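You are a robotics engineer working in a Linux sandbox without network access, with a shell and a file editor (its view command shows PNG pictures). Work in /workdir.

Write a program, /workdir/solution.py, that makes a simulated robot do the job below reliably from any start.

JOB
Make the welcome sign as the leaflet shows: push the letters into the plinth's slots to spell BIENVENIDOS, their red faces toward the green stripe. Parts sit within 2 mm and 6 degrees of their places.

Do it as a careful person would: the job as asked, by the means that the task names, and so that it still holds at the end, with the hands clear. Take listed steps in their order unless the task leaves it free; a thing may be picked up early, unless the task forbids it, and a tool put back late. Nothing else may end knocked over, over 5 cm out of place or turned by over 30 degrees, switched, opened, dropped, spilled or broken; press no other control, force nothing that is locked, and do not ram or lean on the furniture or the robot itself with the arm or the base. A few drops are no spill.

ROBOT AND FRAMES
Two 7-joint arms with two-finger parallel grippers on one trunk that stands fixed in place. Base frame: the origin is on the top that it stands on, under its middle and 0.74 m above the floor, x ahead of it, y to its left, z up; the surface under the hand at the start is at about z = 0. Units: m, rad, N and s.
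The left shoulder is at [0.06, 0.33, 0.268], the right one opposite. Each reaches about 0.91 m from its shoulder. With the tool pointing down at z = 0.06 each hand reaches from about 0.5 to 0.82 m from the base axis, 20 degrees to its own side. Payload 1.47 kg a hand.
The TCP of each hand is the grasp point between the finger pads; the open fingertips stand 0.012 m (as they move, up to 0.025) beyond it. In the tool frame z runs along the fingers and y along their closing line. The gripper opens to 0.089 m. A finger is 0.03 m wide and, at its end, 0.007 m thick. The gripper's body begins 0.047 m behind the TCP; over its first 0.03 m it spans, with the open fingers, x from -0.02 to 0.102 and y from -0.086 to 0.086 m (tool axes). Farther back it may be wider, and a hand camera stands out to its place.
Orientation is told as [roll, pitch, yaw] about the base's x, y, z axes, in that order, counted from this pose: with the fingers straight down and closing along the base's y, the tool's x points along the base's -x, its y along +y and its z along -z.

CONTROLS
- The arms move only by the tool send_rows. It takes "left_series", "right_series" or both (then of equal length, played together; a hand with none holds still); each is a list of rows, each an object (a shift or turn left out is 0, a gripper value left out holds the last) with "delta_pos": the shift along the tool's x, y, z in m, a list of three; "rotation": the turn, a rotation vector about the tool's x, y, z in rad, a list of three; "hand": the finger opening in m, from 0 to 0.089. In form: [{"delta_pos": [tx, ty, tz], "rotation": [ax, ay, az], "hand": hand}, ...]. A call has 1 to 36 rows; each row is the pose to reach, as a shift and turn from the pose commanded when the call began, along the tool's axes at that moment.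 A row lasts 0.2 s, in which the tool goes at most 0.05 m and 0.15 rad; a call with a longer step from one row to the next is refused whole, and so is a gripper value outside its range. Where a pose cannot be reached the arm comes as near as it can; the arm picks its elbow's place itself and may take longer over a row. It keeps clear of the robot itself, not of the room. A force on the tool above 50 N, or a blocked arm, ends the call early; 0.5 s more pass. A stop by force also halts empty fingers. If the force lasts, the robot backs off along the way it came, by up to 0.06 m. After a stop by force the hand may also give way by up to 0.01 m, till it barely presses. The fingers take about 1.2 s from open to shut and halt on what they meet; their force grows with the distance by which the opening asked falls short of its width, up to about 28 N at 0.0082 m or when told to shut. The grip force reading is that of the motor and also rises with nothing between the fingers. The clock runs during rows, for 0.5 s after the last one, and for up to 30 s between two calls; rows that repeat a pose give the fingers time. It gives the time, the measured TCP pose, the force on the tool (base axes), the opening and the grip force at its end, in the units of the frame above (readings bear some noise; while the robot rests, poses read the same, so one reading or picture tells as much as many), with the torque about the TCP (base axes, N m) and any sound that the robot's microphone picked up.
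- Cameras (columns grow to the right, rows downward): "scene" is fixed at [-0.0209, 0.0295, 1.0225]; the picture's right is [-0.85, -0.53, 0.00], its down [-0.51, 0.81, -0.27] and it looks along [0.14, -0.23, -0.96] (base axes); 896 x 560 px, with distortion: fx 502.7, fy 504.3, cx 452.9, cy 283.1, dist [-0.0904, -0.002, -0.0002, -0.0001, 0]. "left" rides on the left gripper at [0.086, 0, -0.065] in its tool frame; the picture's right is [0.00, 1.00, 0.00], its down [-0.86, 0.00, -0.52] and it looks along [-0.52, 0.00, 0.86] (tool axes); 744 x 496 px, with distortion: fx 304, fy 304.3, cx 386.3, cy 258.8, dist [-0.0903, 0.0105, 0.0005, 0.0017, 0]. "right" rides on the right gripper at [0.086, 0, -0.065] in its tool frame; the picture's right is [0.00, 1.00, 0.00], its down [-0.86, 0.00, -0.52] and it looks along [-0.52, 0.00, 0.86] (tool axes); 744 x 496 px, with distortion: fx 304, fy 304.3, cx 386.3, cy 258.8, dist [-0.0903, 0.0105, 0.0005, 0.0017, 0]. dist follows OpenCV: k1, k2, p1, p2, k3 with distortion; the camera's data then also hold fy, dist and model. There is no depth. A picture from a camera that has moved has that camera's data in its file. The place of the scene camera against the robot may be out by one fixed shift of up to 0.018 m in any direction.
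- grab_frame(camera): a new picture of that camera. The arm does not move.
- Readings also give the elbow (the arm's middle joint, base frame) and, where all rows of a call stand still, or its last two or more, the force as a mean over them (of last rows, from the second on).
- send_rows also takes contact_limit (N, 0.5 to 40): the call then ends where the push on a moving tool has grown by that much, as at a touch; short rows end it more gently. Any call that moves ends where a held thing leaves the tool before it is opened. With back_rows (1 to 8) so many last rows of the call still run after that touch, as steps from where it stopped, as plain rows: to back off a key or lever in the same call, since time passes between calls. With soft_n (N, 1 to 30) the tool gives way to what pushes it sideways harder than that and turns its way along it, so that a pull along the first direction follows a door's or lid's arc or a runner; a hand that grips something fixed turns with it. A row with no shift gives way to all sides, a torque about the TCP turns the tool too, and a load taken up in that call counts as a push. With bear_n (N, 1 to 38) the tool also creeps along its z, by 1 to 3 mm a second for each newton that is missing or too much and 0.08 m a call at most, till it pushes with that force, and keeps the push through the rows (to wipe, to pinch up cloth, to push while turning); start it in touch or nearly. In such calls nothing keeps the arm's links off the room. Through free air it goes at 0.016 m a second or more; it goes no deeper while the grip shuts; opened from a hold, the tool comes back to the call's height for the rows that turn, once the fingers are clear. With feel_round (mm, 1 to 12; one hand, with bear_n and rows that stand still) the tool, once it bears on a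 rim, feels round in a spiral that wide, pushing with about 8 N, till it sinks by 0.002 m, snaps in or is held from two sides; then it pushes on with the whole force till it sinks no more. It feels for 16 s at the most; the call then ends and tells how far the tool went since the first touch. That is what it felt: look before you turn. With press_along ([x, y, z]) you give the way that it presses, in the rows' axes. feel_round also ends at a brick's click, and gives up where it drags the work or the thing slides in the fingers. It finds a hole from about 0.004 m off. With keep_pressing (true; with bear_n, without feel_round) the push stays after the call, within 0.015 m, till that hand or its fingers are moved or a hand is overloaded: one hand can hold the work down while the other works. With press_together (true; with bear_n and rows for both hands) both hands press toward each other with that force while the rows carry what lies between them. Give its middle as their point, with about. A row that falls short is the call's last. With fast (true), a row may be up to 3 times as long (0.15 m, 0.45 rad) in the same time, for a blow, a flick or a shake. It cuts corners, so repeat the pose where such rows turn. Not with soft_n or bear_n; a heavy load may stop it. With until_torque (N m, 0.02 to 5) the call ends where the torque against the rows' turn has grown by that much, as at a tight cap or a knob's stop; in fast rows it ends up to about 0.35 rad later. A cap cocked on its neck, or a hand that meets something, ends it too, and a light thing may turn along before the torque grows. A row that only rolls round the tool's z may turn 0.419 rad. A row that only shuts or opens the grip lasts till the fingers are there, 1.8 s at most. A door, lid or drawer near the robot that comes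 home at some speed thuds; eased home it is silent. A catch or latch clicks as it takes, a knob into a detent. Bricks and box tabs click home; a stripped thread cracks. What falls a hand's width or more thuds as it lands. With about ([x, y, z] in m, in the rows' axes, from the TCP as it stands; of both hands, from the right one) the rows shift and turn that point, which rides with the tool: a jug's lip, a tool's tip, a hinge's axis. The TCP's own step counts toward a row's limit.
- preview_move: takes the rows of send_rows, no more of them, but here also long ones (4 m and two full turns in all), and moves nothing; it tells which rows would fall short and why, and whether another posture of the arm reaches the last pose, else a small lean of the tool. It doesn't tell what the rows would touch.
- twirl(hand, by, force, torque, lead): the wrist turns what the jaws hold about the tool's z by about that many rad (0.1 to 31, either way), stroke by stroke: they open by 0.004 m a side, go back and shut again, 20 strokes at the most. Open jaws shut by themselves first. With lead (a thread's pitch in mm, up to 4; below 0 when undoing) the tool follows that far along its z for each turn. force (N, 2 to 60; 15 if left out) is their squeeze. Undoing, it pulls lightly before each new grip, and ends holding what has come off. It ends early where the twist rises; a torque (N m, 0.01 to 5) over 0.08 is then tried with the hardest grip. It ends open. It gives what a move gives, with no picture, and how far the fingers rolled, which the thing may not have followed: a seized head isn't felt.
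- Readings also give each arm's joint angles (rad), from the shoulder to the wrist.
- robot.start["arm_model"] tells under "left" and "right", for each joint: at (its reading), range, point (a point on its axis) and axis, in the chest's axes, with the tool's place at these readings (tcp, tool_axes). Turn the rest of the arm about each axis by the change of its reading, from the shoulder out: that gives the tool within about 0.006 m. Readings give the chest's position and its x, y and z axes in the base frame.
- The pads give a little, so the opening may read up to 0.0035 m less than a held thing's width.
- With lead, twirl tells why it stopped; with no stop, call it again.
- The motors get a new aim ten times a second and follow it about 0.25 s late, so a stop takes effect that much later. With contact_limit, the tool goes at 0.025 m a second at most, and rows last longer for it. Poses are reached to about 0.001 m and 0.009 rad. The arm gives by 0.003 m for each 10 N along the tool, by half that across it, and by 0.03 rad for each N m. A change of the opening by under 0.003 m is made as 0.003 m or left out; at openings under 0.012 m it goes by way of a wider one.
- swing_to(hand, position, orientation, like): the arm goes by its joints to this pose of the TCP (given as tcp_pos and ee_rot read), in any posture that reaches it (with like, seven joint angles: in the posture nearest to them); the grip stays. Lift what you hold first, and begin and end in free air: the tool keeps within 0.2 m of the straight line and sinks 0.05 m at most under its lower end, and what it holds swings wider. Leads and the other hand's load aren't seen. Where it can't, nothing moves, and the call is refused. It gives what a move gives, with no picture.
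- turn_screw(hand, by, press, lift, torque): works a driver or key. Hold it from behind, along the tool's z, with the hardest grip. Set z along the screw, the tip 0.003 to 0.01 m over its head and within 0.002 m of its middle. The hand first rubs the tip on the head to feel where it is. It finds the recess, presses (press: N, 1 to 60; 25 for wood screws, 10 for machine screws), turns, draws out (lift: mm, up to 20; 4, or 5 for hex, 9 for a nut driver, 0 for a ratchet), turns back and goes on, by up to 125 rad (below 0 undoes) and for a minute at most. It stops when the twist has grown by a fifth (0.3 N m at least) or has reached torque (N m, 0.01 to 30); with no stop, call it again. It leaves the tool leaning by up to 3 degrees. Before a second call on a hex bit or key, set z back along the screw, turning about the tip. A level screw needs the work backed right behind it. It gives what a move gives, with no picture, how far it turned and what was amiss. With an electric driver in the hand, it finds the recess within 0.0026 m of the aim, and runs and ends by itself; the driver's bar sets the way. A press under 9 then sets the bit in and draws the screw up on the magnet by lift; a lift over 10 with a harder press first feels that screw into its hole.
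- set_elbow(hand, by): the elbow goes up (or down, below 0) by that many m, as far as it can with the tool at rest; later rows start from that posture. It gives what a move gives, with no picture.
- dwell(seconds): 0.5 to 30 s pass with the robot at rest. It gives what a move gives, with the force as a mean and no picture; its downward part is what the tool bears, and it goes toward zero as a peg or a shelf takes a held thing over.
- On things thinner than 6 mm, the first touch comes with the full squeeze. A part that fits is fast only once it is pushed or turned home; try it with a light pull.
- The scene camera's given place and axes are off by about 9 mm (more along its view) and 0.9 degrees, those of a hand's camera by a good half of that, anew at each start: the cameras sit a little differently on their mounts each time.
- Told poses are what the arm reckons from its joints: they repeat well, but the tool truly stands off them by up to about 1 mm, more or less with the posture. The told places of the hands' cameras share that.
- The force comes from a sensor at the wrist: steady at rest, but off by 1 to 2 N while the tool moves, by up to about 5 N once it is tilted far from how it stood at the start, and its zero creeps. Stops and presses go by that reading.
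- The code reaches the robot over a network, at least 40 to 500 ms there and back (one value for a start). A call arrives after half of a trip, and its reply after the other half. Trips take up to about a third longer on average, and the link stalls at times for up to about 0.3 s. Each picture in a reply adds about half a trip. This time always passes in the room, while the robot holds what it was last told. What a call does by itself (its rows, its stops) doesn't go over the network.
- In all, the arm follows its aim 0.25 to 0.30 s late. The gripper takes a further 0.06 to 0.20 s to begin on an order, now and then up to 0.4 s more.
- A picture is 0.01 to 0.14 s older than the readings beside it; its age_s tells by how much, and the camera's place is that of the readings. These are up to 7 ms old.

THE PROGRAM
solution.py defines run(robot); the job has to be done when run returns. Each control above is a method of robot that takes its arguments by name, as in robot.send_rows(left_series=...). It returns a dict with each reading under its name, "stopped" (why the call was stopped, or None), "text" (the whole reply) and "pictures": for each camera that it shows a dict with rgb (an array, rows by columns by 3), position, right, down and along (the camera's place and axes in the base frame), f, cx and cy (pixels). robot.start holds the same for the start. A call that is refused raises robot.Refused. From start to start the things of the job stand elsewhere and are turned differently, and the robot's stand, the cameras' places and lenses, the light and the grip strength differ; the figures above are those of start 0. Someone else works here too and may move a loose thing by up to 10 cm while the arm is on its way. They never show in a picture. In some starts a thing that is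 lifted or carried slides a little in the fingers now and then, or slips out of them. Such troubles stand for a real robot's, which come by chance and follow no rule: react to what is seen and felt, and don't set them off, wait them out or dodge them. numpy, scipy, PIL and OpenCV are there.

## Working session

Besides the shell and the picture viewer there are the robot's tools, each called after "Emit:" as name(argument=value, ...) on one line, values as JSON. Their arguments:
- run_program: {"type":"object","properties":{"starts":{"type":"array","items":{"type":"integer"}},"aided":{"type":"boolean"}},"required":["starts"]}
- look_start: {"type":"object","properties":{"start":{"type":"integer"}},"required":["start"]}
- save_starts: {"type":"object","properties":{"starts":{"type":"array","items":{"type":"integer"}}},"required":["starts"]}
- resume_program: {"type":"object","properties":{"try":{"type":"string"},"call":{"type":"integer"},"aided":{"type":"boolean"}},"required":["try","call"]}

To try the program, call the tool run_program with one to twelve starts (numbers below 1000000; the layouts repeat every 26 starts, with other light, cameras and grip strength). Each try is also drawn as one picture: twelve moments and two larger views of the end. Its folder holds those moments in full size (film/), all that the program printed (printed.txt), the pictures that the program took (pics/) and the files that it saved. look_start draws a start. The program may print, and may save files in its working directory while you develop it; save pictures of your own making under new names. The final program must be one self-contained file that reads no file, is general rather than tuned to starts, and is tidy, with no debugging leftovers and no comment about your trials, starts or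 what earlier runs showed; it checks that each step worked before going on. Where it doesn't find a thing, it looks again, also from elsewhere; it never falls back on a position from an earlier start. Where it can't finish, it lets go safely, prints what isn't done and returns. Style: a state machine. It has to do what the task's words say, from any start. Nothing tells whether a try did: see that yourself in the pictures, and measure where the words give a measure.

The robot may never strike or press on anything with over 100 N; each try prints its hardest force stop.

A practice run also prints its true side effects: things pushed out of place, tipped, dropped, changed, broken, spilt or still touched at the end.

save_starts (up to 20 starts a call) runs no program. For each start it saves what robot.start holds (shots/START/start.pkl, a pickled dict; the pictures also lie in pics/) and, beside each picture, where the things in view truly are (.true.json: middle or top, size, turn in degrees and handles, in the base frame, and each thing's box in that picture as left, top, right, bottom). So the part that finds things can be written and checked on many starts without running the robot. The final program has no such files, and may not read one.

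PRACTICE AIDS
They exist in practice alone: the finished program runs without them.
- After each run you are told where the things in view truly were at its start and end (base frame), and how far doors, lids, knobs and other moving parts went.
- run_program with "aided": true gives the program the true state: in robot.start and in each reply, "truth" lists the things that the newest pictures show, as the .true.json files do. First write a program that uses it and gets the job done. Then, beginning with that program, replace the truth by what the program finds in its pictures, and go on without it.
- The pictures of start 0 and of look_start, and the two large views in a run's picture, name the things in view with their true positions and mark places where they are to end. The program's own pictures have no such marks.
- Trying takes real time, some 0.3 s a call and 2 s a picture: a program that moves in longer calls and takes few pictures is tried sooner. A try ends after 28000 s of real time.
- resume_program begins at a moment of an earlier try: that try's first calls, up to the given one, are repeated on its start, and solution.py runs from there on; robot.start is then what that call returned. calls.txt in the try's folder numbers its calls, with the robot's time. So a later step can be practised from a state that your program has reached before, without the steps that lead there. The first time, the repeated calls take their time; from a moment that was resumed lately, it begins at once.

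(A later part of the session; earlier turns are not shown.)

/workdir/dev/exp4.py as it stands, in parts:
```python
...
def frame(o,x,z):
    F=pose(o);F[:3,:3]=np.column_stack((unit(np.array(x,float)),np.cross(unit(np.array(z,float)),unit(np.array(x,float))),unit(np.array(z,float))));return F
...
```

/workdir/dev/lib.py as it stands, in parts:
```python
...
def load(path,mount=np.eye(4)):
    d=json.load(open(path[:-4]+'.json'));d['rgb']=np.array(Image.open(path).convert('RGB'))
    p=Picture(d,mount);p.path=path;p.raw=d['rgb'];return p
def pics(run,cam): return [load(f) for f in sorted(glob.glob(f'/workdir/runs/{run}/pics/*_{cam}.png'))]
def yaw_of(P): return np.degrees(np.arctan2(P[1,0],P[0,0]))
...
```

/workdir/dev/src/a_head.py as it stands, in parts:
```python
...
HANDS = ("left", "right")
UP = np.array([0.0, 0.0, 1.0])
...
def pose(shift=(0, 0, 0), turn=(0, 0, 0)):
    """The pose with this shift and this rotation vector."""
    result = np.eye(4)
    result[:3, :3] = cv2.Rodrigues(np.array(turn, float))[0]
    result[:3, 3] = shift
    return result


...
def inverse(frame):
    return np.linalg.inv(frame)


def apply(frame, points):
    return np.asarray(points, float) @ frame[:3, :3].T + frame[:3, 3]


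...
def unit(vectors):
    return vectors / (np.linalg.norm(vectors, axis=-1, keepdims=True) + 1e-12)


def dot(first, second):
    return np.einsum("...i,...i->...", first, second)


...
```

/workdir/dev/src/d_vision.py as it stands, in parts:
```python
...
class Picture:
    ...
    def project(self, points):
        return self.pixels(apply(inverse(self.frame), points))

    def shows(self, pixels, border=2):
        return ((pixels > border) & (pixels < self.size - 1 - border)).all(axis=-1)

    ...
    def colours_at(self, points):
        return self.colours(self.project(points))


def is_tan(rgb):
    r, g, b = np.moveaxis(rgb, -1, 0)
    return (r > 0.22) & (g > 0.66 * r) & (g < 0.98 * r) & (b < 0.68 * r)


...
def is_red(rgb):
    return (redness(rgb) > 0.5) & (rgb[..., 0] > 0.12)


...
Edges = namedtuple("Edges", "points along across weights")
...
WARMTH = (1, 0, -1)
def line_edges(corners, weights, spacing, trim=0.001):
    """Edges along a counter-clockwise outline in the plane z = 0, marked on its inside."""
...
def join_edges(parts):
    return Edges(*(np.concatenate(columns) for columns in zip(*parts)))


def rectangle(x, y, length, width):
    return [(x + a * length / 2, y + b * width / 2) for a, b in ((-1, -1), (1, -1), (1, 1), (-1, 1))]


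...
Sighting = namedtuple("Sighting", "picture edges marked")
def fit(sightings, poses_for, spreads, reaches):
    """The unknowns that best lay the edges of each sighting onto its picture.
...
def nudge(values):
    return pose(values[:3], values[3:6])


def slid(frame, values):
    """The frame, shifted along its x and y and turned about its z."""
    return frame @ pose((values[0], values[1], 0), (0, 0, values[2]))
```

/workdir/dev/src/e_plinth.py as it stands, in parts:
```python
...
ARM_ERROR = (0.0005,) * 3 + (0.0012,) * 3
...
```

View /workdir/dev/m1.png

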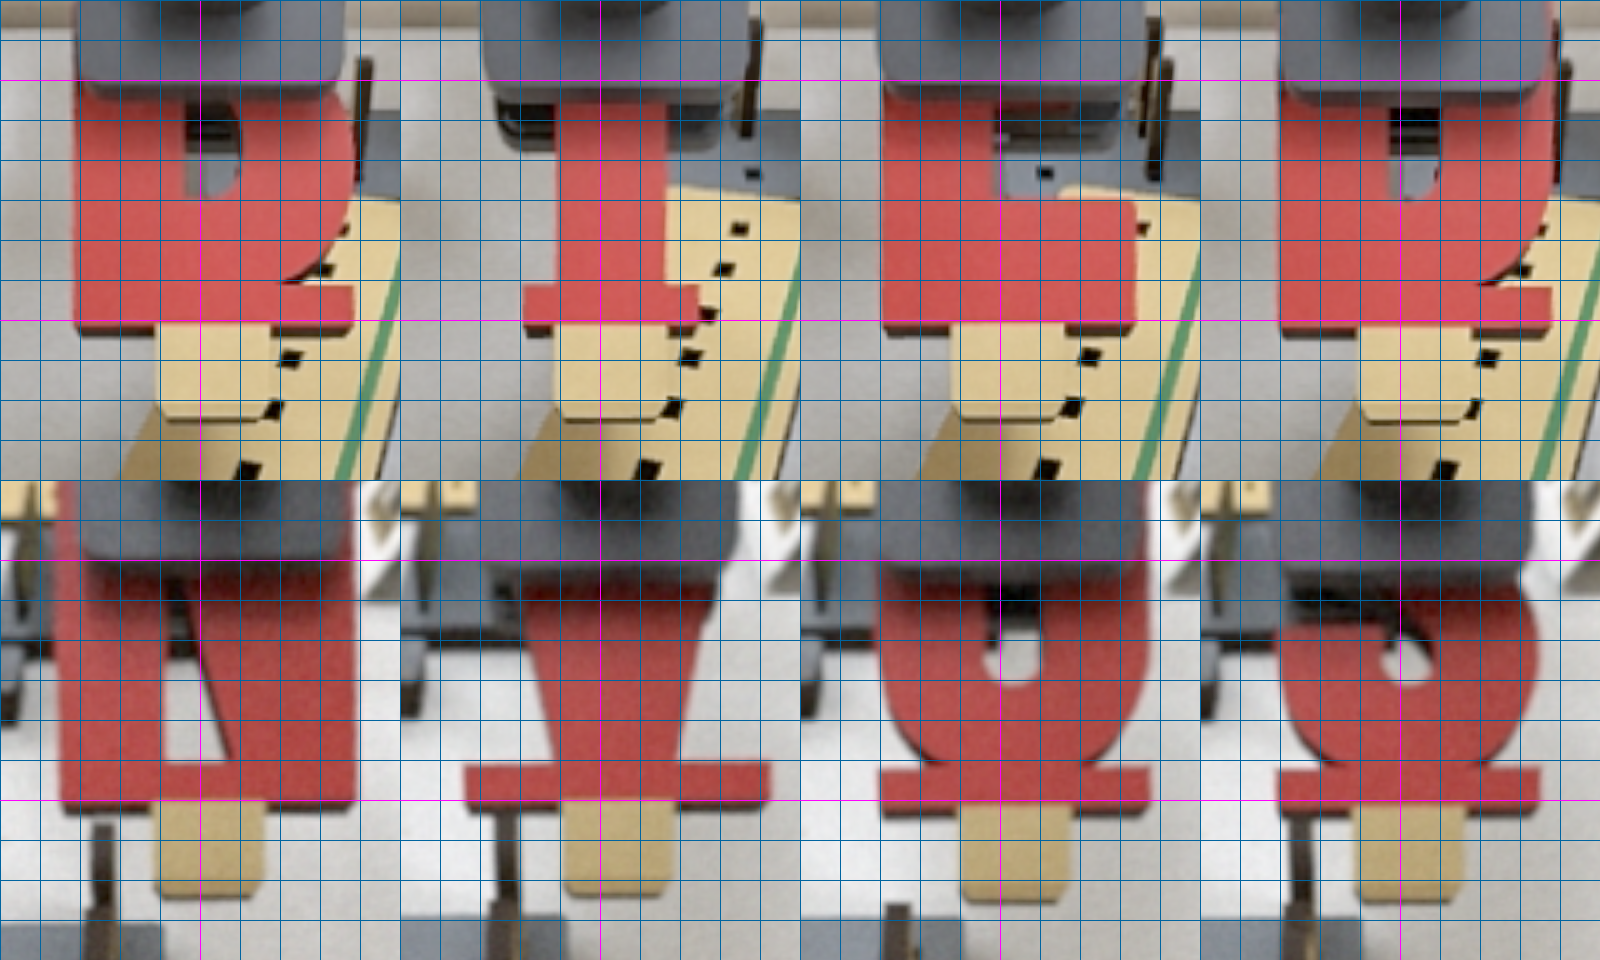

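View /workdir/dev/m2.png

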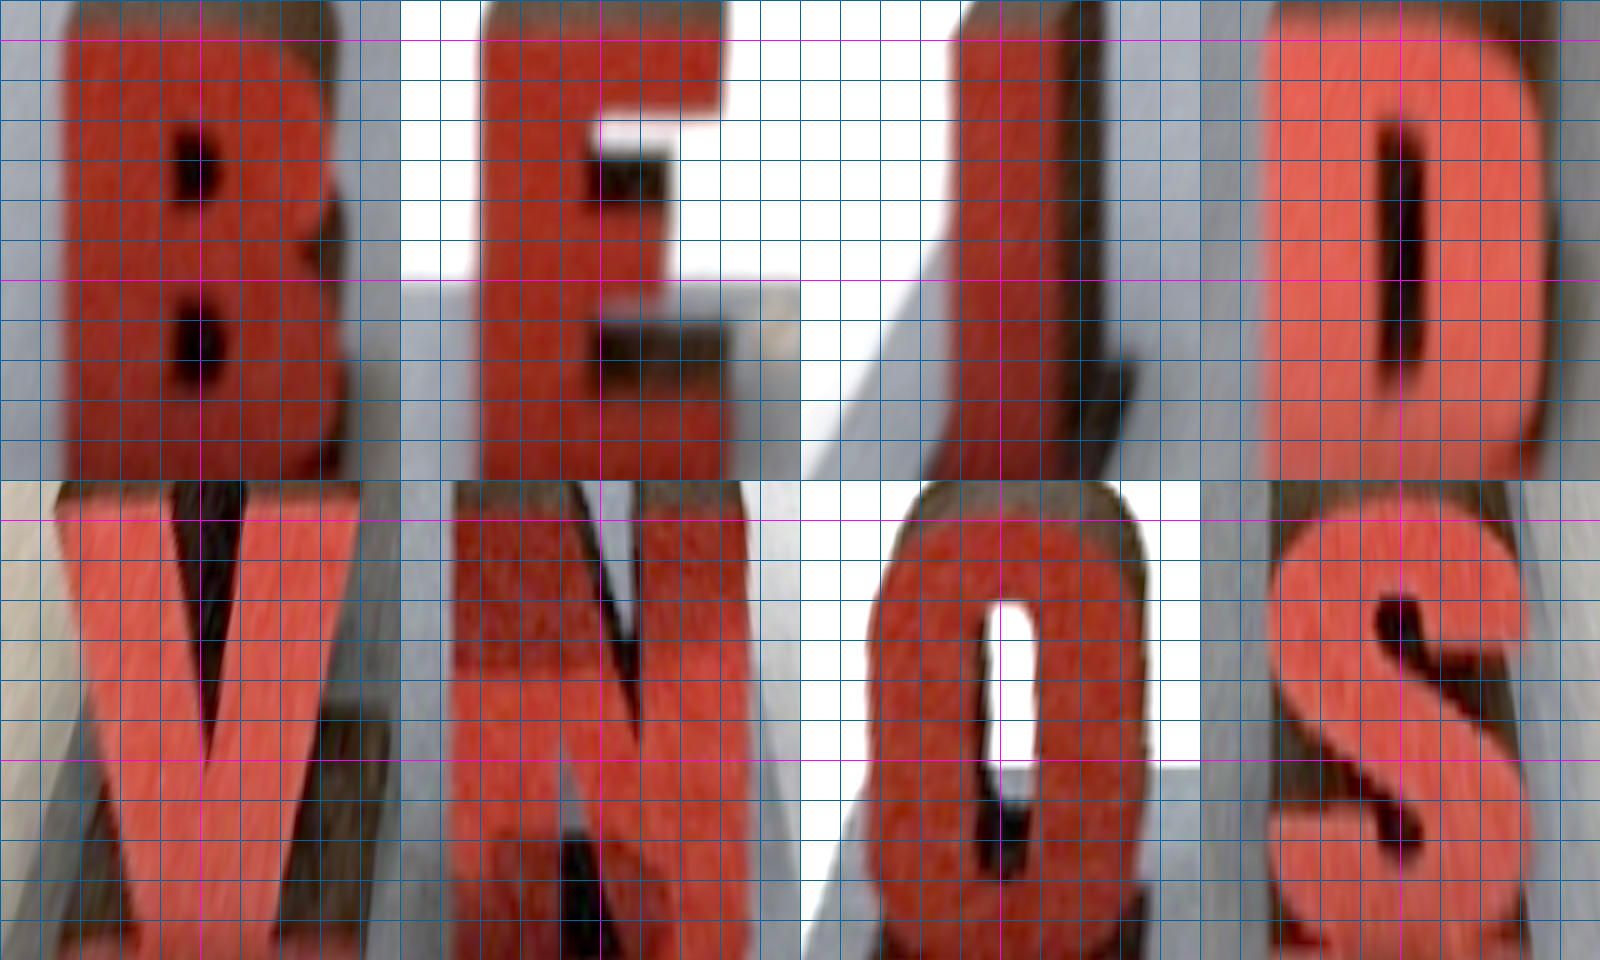

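```bash
cd /workdir; cat > dev/src/f1_letters.py <<'EOF'
# ---------------------------------------------------------------------------------------------
# The letters.  A letter's frame lies under the middle of its foot bar, x in reading direction,
# y away from the red face, z up.
# ---------------------------------------------------------------------------------------------

THICKNESS, LETTER_HEIGHT = 0.009, 0.061
TAB_WIDTH, TAB_LENGTH = 0.014, 0.012
FOOT_GAP = 0.0005               # between a seated letter's foot bar and the top it stands in
RED = (1, -1, 0)

# The red faces in mm, as x, z, x, z, ...: the outline counter-clockwise, then the holes clockwise.
FACES = {
    "B": [(-17.4, 0, 17.4, 0, 17.4, 5, 8.5, 5, 13.5, 8, 16.5, 13, 17.4, 19, 17, 26, 15.5, 30.5, 12, 34, 15, 37.5,
           16.3, 43, 16.3, 51, 14.5, 56, 10.5, 59.7, 4, 61, -17.4, 61),
          (-3.6, 28.5, 0, 28.5, 3, 26.5, 3.6, 22, 3, 18, 0, 16, -3.6, 16),
          (-3.6, 49.8, 0, 49.8, 2.6, 47.5, 2.6, 41, 0, 39, -3.6, 39)],
    "D": [(-17.2, 0, 17.2, 0, 17.2, 5, 8.5, 5, 13.5, 9, 16.3, 15, 17.2, 22, 17.2, 44, 16, 52, 13, 57, 8.5, 60,
           3, 61, -17.2, 61),
          (-3.3, 50.3, 0, 50.3, 2.5, 48.5, 3.3, 45, 3.3, 21, 2.5, 17.5, 0, 15.7, -3.3, 15.7)],
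    "E": [(-15.9, 0, 15.9, 0, 15.9, 15.5, -2, 15.5, -2, 28, 8.5, 28, 8.5, 39, -2, 39, -2, 50.3, 15, 50.3, 15, 61,
           -15.9, 61)],
    "I": [(-11, 0, 11, 0, 11, 5, 6.9, 5, 6.9, 61, -6.9, 61, -6.9, 5, -11, 5)],
    "N": [(-18.6, 0, 18.6, 0, 18.6, 61, 4.7, 61, 4.7, 30, -3.7, 61, -18.6, 61), (-5, 35, 3.5, 5, -5, 5)],
    "O": [(-17.2, 0, 17.2, 0, 17.2, 5, 8.5, 5, 13.5, 9, 16.3, 15, 17.2, 22, 17.2, 43, 16.2, 51, 13, 57, 7.5, 60.3,
           0, 61.3, -7.5, 60.3, -13, 57, -16.2, 51, -17.2, 43, -17.2, 22, -16.3, 15, -13.5, 9, -8.5, 5, -17.2, 5),
          (-3.5, 47, -1.8, 50.3, 1.8, 50.3, 3.5, 47, 3.5, 18, 1.8, 15, -1.8, 15, -3.5, 18)],
    "S": [(-16.6, 0, 16.6, 0, 16.6, 5, 8.5, 5, 13, 8.5, 15.7, 13, 16.6, 19, 15.5, 26, 11.5, 32, 5, 37.5, -1, 42,
           -3, 46, -2.5, 49.5, 0, 50.8, 2.3, 49, 3, 43.5, 15.8, 43.5, 15.3, 51, 12.5, 57, 7, 60.3, 0, 61.3,
           -7, 60.3, -12.5, 57, -15.8, 51.5, -16.6, 46, -15, 39.5, -11, 34, -4, 28.7, 1.5, 24, 3.2, 19.5, 2.5, 16.5,
           0, 15, -2.7, 16.5, -3.5, 22.8, -16.3, 22.8, -16, 15, -13.5, 9, -8.5, 5, -16.6, 5)],
    "V": [(-19.4, 0, 19.4, 0, 19.4, 5, 7.8, 5, 19.4, 61, 5.3, 61, 0.3, 26, -4.9, 61, -19.4, 61, -7.8, 5, -19.4, 5)]}
TAB = np.array([(-7, 0), (-7, -10.5), (-5.5, -12), (5.5, -12), (7, -10.5), (7, 0)]) / 1000
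FACE_GRID = np.array([(x, z) for x in np.arange(-0.022, 0.0221, 0.002) for z in np.arange(-0.003, 0.0651, 0.002)])
FRONT, BACK = -1, 1


def on_side(flat, side):
    """Points given by their x and z, on the front (red) or back (tan) side of a letter."""
    return np.insert(np.asarray(flat, float), 1, side * THICKNESS / 2, axis=-1)


class Glyph:
    """The shape of one kind of letter."""

    def __init__(self, name):
        self.name = name
        self.loops = [np.reshape(loop, (-1, 2)) / 1000 for loop in FACES[name]]
        self.half_width = self.loops[0][:, 0].max()
        self.rim = np.vstack((self.loops[0], TAB))
        self.cover = np.clip(0.5 + self.depth_inside(FACE_GRID) / 0.002, 0, 1)

    def depth_inside(self, flat):
        """How far each point lies inside of the red face's outline."""
        depths = np.array([[cv2.pointPolygonTest(loop.astype(np.float32) * 1000, tuple(point * 1000), True)
                            for point in flat] for loop in self.loops]) / 1000
        depths[1:] *= -1
        return depths.min(axis=0)

    def edges(self, side):
        flat = join_edges([line_edges(loop, RED if side == FRONT else WARMTH, 0.002, 0.0007) for loop in self.loops])
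        upright = np.array([[1, 0, 0], [0, 0, 1], [0, -1, 0]])
        return Edges(on_side(flat.points[:, :2], side), flat.along @ upright, flat.across @ upright, flat.weights)


GLYPHS = {name: Glyph(name) for name in FACES}


def face_likeness(picture, places, glyphs, side=FRONT):
    """How like each glyph (columns) the picture is at each place of a letter (rows), from -1 to 1."""
    points = on_side(FACE_GRID, side) @ places[:, :3, :3].transpose(0, 2, 1) + places[:, None, :3, 3]
    rgb = picture.colours_at(points)
    paint = (rgb @ RED) * is_red(rgb) if side == FRONT else (rgb @ WARMTH) * is_tan(rgb)
    paint = np.clip(paint / np.maximum(0.7 * np.percentile(paint, 80, axis=1, keepdims=True), 0.06), 0, 1)
    covers = np.array([glyph.cover for glyph in glyphs])
    return unit(paint - paint.mean(axis=1, keepdims=True)) @ unit(covers - covers.mean(axis=1, keepdims=True)).T


def facing(picture, places, side=FRONT):
    """The cosine of the angle at which the camera sees that side of a letter at each place."""
    middles = places[..., :3, 3] + places[..., :3, 2] * LETTER_HEIGHT / 2
    return side * dot(unit(picture.frame[:3, 3] - middles), places[..., :3, 1])


EOF
cat > dev/src/f2_racks.py <<'EOF'
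# ---------------------------------------------------------------------------------------------
# The racks.  A rack's frame lies in the middle of its top, with its slots along x.
# ---------------------------------------------------------------------------------------------

RACK_LENGTH, RACK_WIDTH, RACK_HEIGHT = 0.115, 0.164, 0.018
RACK_SLOTS = [(x, y) for x in (-0.03, 0.03) for y in (-0.06, 0, 0.06)]
HALF_TURN = pose(turn=np.pi * UP)


def is_rack_grey(rgb):
    r, g, b = np.moveaxis(rgb, -1, 0)
    return (b > 1.06 * r + 0.005) & (b < 1.5 * r) & (g > 0.98 * r) & (b > 0.16) & (b < 0.8)


def guess_racks(picture):
    """The poses, to within a few mm, of the grey plates with red or tan letters that the picture shows."""
    step, half = 0.002, 60
    grid = np.stack(np.meshgrid(np.arange(-0.15, 0.65, step), np.arange(-0.85, 0.6, step), [RACK_HEIGHT],
                                indexing="ij"), axis=-1)[:, :, 0]
    rgb = cv2.blur(picture.colours_at(grid), (2, 2))
    grey = is_rack_grey(rgb)
    bench = ~grey & (rgb.min(axis=-1) > 0.5)
    around = np.stack(np.meshgrid(*[np.arange(-half, half + 1) * step] * 2, indexing="ij"), axis=-1)
    yaws, scores = np.radians(np.arange(0, 180, 3)), []
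    for yaw in yaws:
        local = around @ pose(turn=yaw * UP)[:2, :2]
        outside = (abs(local) - (RACK_LENGTH / 2, RACK_WIDTH / 2)).max(axis=-1)
        kernel = ((outside < 0) * 2.0 - (outside < 0.012)).astype(np.float32)
        scores.append(cv2.filter2D(grey.astype(np.float32) - bench, -1, kernel) / (outside < 0).sum())
    best, turns, found = np.max(scores, axis=0), np.argmax(scores, axis=0), []
    while best.max() > 0.45:
        index = np.unravel_index(best.argmax(), best.shape)
        distances = np.linalg.norm(grid - grid[index], axis=-1)
        if is_red(rgb[distances < 0.14]).sum() > 30:
            found.append(pose(grid[index], yaws[turns[index]] * UP))
        best[distances < 0.15] = 0
    return found


def rack_edges(picture, rack):
    """The rim of a rack's top: darker side walls show beyond it toward the camera, the bench elsewhere."""
    edges = line_edges(rectangle(0, 0, RACK_LENGTH, RACK_WIDTH), (0, 0, 1), 0.003, 0.008)
    eye = apply(inverse(rack), picture.frame[:3, 3])
    wall = dot(unit(eye - edges.points), edges.across)
    clear = (wall > 0.2) | (wall < -0.02)
    return Edges(*(column[clear] for column in edges._replace(weights=edges.weights * np.sign(wall)[:, None])))


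def fit_rack(pictures, rack, reaches=(6, 3, 2)):
    """A rack's pose as these pictures show it, and how many points of its rim bear that out."""
    def poses_for(values):
        return [inverse(picture.frame @ nudge(values[3 + 6 * k:])) @ slid(rack, values)
                for k, picture in enumerate(pictures)]

    sightings = [Sighting(picture, rack_edges(picture, rack), is_rack_grey) for picture in pictures]
    values, agreeing = fit(sightings, poses_for, (0.01, 0.01, 0.05) + ARM_ERROR * len(pictures), reaches)
    return slid(rack, values), sum(map(len, agreeing))


def seat(top, x, y=0.0):
    """The pose of a letter that is home in the slot at this point of a plinth's or rack's top."""
    return top @ pose((x, y, FOOT_GAP))


def read_slot(pictures, place):
    """The letter that the pictures show in a slot: its name, its pose and how sure that is; or None."""
    leeway = np.array([pose((x, y, 0)) for x in (-0.0012, 0, 0.0012) for y in (-0.0008, 0, 0.0008)])
    found = []
    for turned in (place, place @ HALF_TURN):
        total, weights = np.zeros(len(GLYPHS)), 0
        for picture in pictures:
            corners = picture.project(apply(turned, [(x, 0, z) for x in (-0.02, 0.02) for z in (0, LETTER_HEIGHT)]))
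            cosine = facing(picture, turned)
            if cosine > 0.15 and picture.shows(corners).all():
                likeness = face_likeness(picture, turned @ leeway, GLYPHS.values()).max(axis=0)
                weight = (cosine * max(likeness.max(), 0.01) ** 3 / np.linalg.norm(picture.frame[:3, 3] - place[:3, 3])) ** 2
                total, weights = total + weight * likeness, weights + weight
        if weights:
            second, first = np.sort(total / weights)[-2:]
            found.append((first, first - second, list(GLYPHS)[total.argmax()], turned))
    return max(found, key=lambda entry: entry[0]) if found else None


EOF
cat > /tmp/t12.py <<'EOF'
exec(open('/workdir/dev/lib.py').read())
cal=pickle.load(open('/tmp/cal.pkl','rb'))
for run in ['008_start9','008_start30','008_start44']:
  for cam in HANDS:
    ps=pics(run,cam);M,P,v=cal[run,cam]
    for p in ps: p.mount=M
    t=time.time();gs=guess_racks(ps[1]);t=time.time()-t
    for g in gs:
        R,n=fit_rack(ps[1:2],g);R3,n3=fit_rack(ps[1:5],R)
        print(run,cam,round(t,1),g[:2,3],yaw_of(g).round(1),'|',R[:2,3],yaw_of(R).round(2),n,'|',R3[:2,3],yaw_of(R3).round(2),n3)
        for k in (1,2,3):
            o=[read_slot(ps[k:k+1],seat(R3,*s)) for s in RACK_SLOTS]
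            print('    ',k,*['%s %.2f %.2f |'%(r[2],r[0],r[1]) if r else 'none        |' for r in o])
EOF
python3 /tmp/t12.py
```

```text
008_start9 left 1.2 [0.176 0.18 ] 90.0 | [0.1752 0.1803] 89.92 74 | [0.1754 0.1801] 89.87 339
     1 E 0.89 0.18 | N 0.86 0.21 | none        | O 0.89 0.03 | I 0.88 0.48 | none        |
     2 E 0.92 0.22 | N 0.89 0.23 | S 0.83 0.03 | O 0.92 0.03 | I 0.97 0.49 | V 0.89 0.23 |
     3 E 0.95 0.24 | N 0.93 0.28 | S 0.88 0.10 | O 0.95 0.03 | I 0.96 0.50 | V 0.94 0.28 |
008_start9 right 0.8 [ 0.178 -0.49 ] 90.0 | [ 0.1766 -0.4902] 90.11 81 | [ 0.1754 -0.49  ] 90.06 262
     1 E 0.68 0.06 | none        | none        | B 0.00 0.00 | none        | none        |
     2 E 0.82 0.20 | B 0.90 0.07 | D 0.94 0.04 | B 0.00 0.00 | I 0.95 0.49 | N 0.85 0.16 |
     3 E 0.91 0.30 | B 0.93 0.06 | D 0.94 0.04 | B 0.00 0.00 | I 0.97 0.50 | N 0.86 0.17 |
008_start30 left 1.0 [0.176 0.182] 90.0 | [0.1751 0.1797] 90.04 50 | [0.1753 0.1798] 90.1 232
     1 E 0.86 0.18 | N 0.85 0.25 | none        | O 0.91 0.03 | I 0.88 0.47 | none        |
     2 E 0.93 0.22 | N 0.90 0.27 | S 0.84 0.02 | O 0.77 0.01 | I 0.96 0.50 | V 0.90 0.22 |
     3 E 0.94 0.22 | N 0.94 0.31 | S 0.88 0.10 | O 0.96 0.04 | I 0.97 0.50 | V 0.93 0.29 |
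008_start44 left 1.0 [0.126 0.18 ] 90.0 | [0.125  0.1795] 89.92 39 | [0.1247 0.1796] 90.03 206
     1 E 0.75 0.08 | none        | none        | O 0.70 0.02 | none        | none        |
     2 E 0.89 0.23 | N 0.89 0.21 | none        | O 0.91 0.04 | I 0.94 0.46 | none        |
     3 E 0.93 0.21 | N 0.88 0.28 | none        | O 0.95 0.03 | I 0.97 0.47 | none        |
```

```bash
cd /workdir; ls; ls dev dev/src runs; wc -l dev/src/*.py; cat dev/build.sh; cat dev/src/a_head.py dev/src/b_kin.py
```

```text
__pycache__
dev
pics
runs
shots
solution.py
start0
dev:
base.py
build.sh
crop.py
devlog.py
exp1.py
exp2.py
exp3.py
exp4.py
glyphs.pkl
kin.py
lib.py
m1.png
m2.png
m3.png
model.py
mont.py
ovl.py
src

dev/src:
a_head.py
b_kin.py
c_plan.py
d_vision.py
e_plinth.py
f1_letters.py
f2_racks.py
g_arm.py

runs:
002_start1
004_start0
005_start9
006_start20
007_start20
008_start30
008_start44
008_start9
009_start9
010_start9
011_start20
012_start0
013_start0
   76 dev/src/a_head.py
  142 dev/src/b_kin.py
  152 dev/src/c_plan.py
  191 dev/src/d_vision.py
   95 dev/src/e_plinth.py
   83 dev/src/f1_letters.py
   83 dev/src/f2_racks.py
  128 dev/src/g_arm.py
  950 total
#!/bin/bash
# usage: build.sh [extra files...]  -> solution.py
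cd /workdir; cat dev/src/*.py "$@" > solution.py; python3 -m py_compile solution.py
"""Builds the BIENVENIDOS sign: takes the letters from their racks and pushes them into the plinth.

Units are m, rad and N.  A pose is a 4 x 4 matrix in the robot's base frame.
"""
from collections import namedtuple

import cv2
import numpy as np
from scipy.optimize import least_squares
from scipy.sparse.csgraph import dijkstra
from scipy.spatial.transform import Rotation

HANDS = ("left", "right")
UP = np.array([0.0, 0.0, 1.0])


# ---------------------------------------------------------------------------------------------
# Poses
# ---------------------------------------------------------------------------------------------

TOOL_DOWN = np.diag([-1.0, 1.0, -1.0])


def pose(shift=(0, 0, 0), turn=(0, 0, 0)):
    """The pose with this shift and this rotation vector."""
    result = np.eye(4)
    result[:3, :3] = cv2.Rodrigues(np.array(turn, float))[0]
    result[:3, 3] = shift
    return result


def tool_pose(position, angles):
    """The pose of a tool that is told as a position and roll, pitch and yaw."""
    result = pose(position)
    result[:3, :3] = Rotation.from_euler("xyz", angles).as_matrix() @ TOOL_DOWN
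    return result


def shifted(frame, shift):
    return pose(shift) @ frame


def raised(frame, height):
    return shifted(frame, height * UP)


def inverse(frame):
    return np.linalg.inv(frame)


def apply(frame, points):
    return np.asarray(points, float) @ frame[:3, :3].T + frame[:3, 3]


def turn_of(frame):
    return Rotation.from_matrix(frame[:3, :3]).as_rotvec()


def apart(first, second):
    """The distance and the angle between two poses."""
    step = inverse(first) @ second
    return np.linalg.norm(step[:3, 3]), np.linalg.norm(turn_of(step))


def unit(vectors):
    return vectors / (np.linalg.norm(vectors, axis=-1, keepdims=True) + 1e-12)


def dot(first, second):
    return np.einsum("...i,...i->...", first, second)


def wrap(angle):
    return (angle + np.pi) % (2 * np.pi) - np.pi


# ---------------------------------------------------------------------------------------------
# The arms' kinematics and shape.  The left arm is the mirror image of the right one.
# ---------------------------------------------------------------------------------------------

SHOULDER = np.array([0.06, -0.33, 0.268])
MIRROR = np.diag([1.0, -1.0, 1.0, 1.0])
UPPER_ARM = (0.0525, 0.293)
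FOREARM = (0.0775, 0.3425)
WRIST = (0.076, 0.097)
FLANGE_TO_TCP = 0.15
JOINT_LOW = np.array([-3.054, -2.024, -3.054, 0.45, -3.054, -1.658, -3.054])
JOINT_HIGH = np.array([3.054, 2.059, 3.054, 3.159, 3.054, 3.106, 3.054])
LINKS = [pose(shift, (quarters * np.pi / 2, 0, 0)) for shift, quarters in (
    ((0, 0, SHOULDER[2]), 0), ((0, 0, 0), -1), ((0, -UPPER_ARM[1], 0), 1), ((UPPER_ARM[0], 0, 0), 1),
    ((FOREARM[0], -FOREARM[1], 0), 1), ((0, 0, 0), 1), ((*WRIST, 0), -1))]
TOOL = 8

# Capsules: the link's number, two points in the link's frame, the radius.
CAPSULES = np.array([
    (0, 0, 0, 0, 0, 0, 0.16, 0.046),
    (1, 0, 0, -0.11, 0, 0, 0, 0.046),
    (1, 0, -0.012, 0, 0, 0.04, 0, 0.048),
    (2, 0, 0, 0.07, 0, -0.125, 0.07, 0.048),
    (2, 0, -0.125, 0.07, 0, -0.125, 0, 0.048),
    (2, 0, -0.125, 0, 0, -0.19, 0, 0.044),
    (3, 0, 0, -0.1, 0.0525, 0, 0, 0.044),
    (3, 0.0525, 0.015, 0, 0.0525, -0.04, 0, 0.044),
    (4, 0, 0, 0.06, 0.0775, -0.085, 0.06, 0.04),
    (4, 0.0775, -0.085, 0.06, 0.0775, -0.085, 0, 0.042),
    (4, 0.0775, -0.085, 0, 0.0775, -0.16, 0, 0.04),
    (5, 0, 0, -0.17, 0, 0.055, -0.09, 0.033),
    (5, 0, 0.055, -0.09, 0, 0.055, 0, 0.033),
    (6, 0, 0, 0, 0.076, -0.01, 0, 0.04),
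    (6, 0.076, -0.01, 0, 0.076, 0.07, 0, 0.04),
    (TOOL, 0, 0, -0.15, 0, 0, -0.08, 0.04),
    (TOOL, 0, -0.015, -0.08, 0, 0.015, -0.08, 0.038),
    (TOOL, 0.086, 0, -0.072, 0.04, 0, -0.125, 0.022),
    (TOOL, 0, 0, -0.03, 0, 0, 0.035, 0.035)])
CAPSULE_LINK = CAPSULES[:, 0].astype(int)
CAPSULE_RADIUS = CAPSULES[:, 7]
MOVING = slice(3, None)
OWN_PAIRS = np.array([(i, j) for i, a in enumerate(CAPSULE_LINK) for j, b in enumerate(CAPSULE_LINK)
                      if a <= 3 and b >= 5 and b - a >= 3]).T
# The mast between the arms: foot, plate, pole and head.
MAST = np.array([
    (0, 0, 0, 0, 0, 0.06, 0.05),
    (0.05, 0, 0.1, -0.07, 0, 0.1, 0.03),
    (0, 0, 0.1, -0.12, 0, 0.7, 0.022),
    (-0.1, 0, 0.78, -0.11, 0, 0.78, 0.09)])


def link_frames(hand, joints):
    """The poses of base, links and tool, for each row of joint angles."""
    angles = np.array(joints, float).reshape(-1, 7)
    angles[:, 3] = np.pi - angles[:, 3]
    spins = np.tile(np.eye(4), (len(angles), 7, 1, 1))
    spins[..., 0, 0] = spins[..., 1, 1] = np.cos(angles)
    spins[..., 1, 0] = np.sin(angles)
    spins[..., 0, 1] = -spins[..., 1, 0]
    frames = np.empty((len(angles), TOOL + 1, 4, 4))
    frames[:, 0] = pose(SHOULDER * (1, 1, 0))
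    for joint, link in enumerate(LINKS):
        frames[:, joint + 1] = frames[:, joint] @ link @ spins[:, joint]
    frames[:, TOOL] = frames[:, TOOL - 1] @ pose(FLANGE_TO_TCP * UP)
    if hand == "left":
        frames = MIRROR @ frames
        frames[:, TOOL] = frames[:, TOOL] @ MIRROR
    return frames


def tool_at(hand, joints):
    return link_frames(hand, joints)[0, TOOL]


def postures(hand, tool, count=90):
    """Joint angles that put the tool at this pose, sampled over the last joint."""
    if hand == "left":
        tool = MIRROR @ tool @ MIRROR
    q7 = np.linspace(JOINT_LOW[6], JOINT_HIGH[6], count)
    x6 = np.outer(np.cos(q7), tool[:3, 0]) - np.outer(np.sin(q7), tool[:3, 1])
    z6 = np.cross(x6, tool[:3, 2])
    wrist = tool[:3, 3] - (FLANGE_TO_TCP + WRIST[1]) * tool[:3, 2] - WRIST[0] * x6 - SHOULDER
    reach, outward = np.linalg.norm(wrist, axis=1), unit(wrist)
    upper, fore = np.hypot(*UPPER_ARM), np.hypot(*FOREARM)
    with np.errstate(invalid="ignore", divide="ignore"):
        bend = np.arccos((upper ** 2 + fore ** 2 - reach ** 2) / (2 * upper * fore))
        bend = (bend - np.arctan2(*UPPER_ARM) - np.arctan2(*FOREARM))[:, None]
        sin, cos = np.sin(bend), np.cos(bend)
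        ahead = (UPPER_ARM[0] + FOREARM[0] * cos + FOREARM[1] * sin) / reach[:, None]
        above = (UPPER_ARM[1] + FOREARM[0] * sin - FOREARM[1] * cos) / reach[:, None]
        slant = dot(z6, outward)[:, None]
        across = z6 - slant * outward
        swivel = np.arccos((cos * above - sin * ahead) * slant
                           / ((sin * above + cos * ahead) * np.sqrt(1 - slant ** 2)))
    found = []
    for side in (1, -1):
        spoke = np.cos(swivel) * unit(across) + side * np.sin(swivel) * np.cross(outward, unit(across))
        x3, z3 = ahead * outward + above * spoke, above * outward - ahead * spoke
        y3 = np.cross(z3, x3)
        x4, z5 = cos * x3 + sin * z3, sin * x3 - cos * z3
        x5 = np.cross(z5, z6)
        q1, q2 = np.arctan2(z3[:, 1], z3[:, 0]), np.arccos(np.clip(z3[:, 2], -1, 1))
        q3 = np.arctan2(y3[:, 2], -x3[:, 2])
        rest = (np.pi - bend[:, 0], np.arctan2(-dot(x5, y3), dot(x5, x4)),
                np.arctan2(dot(x6, z5), dot(x6, x5)), q7)
        found.append(np.column_stack((q1, q2, q3, *rest)))
        found.append(np.column_stack((wrap(q1 + np.pi), -q2, wrap(q3 + np.pi), *rest)))
    found = np.concatenate(found)
    return found[((found > JOINT_LOW) & (found < JOINT_HIGH)).all(axis=1)]


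def follow(hand, joints, tool, steps=6):
    """The joint angles that each given posture comes to when its tool goes straight to a pose (or each to its own)."""
    joints = np.array(joints, float).reshape(-1, 7)
    senses = np.array([1, 1, 1, -1, 1, 1, 1])[:, None] * (-1 if hand == "left" else 1)
    for share in [1 / left for left in range(steps, 0, -1)] + [1, 1]:
        frames = link_frames(hand, joints)
        axes, tips = frames[:, 1:TOOL, :3, 2] * senses, frames[:, TOOL, :3, 3]
        rates = np.concatenate((np.cross(axes, tips[:, None] - frames[:, 1:TOOL, :3, 3]), axes), axis=2)
        turns = Rotation.from_matrix(tool[..., :3, :3] @ frames[:, TOOL, :3, :3].transpose(0, 2, 1))
        error = np.concatenate((tool[..., :3, 3] - tips, turns.as_rotvec()), axis=1)
        weights = np.linalg.solve(rates.transpose(0, 2, 1) @ rates + 1e-5 * np.eye(6), error[..., None])
        joints = joints + share * (rates @ weights)[..., 0]
    return joints


def capsule_ends(frames):
    links = frames[:, CAPSULE_LINK]
    return [np.einsum("ncij,cj->nci", links[..., :3, :3], CAPSULES[:, i:i + 3]) + links[..., :3, 3]
            for i in (1, 4)]


def segment_distance(a, b, c, d):
    """The distance between the segments from a to b and from c to d."""
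    u, v, w = b - a, d - c, a - c
    uu, uv, vv, uw, vw = dot(u, u), dot(u, v), dot(v, v), dot(u, w), dot(v, w)
    s = np.clip((uv * vw - vv * uw) / (uu * vv - uv * uv + 1e-12), 0, 1)
    t = np.clip((uv * s + vw) / vv, 0, 1)
    s = np.clip((uv * t - uw) / uu, 0, 1)
    return np.linalg.norm(w + s[..., None] * u - t[..., None] * v, axis=-1)
```

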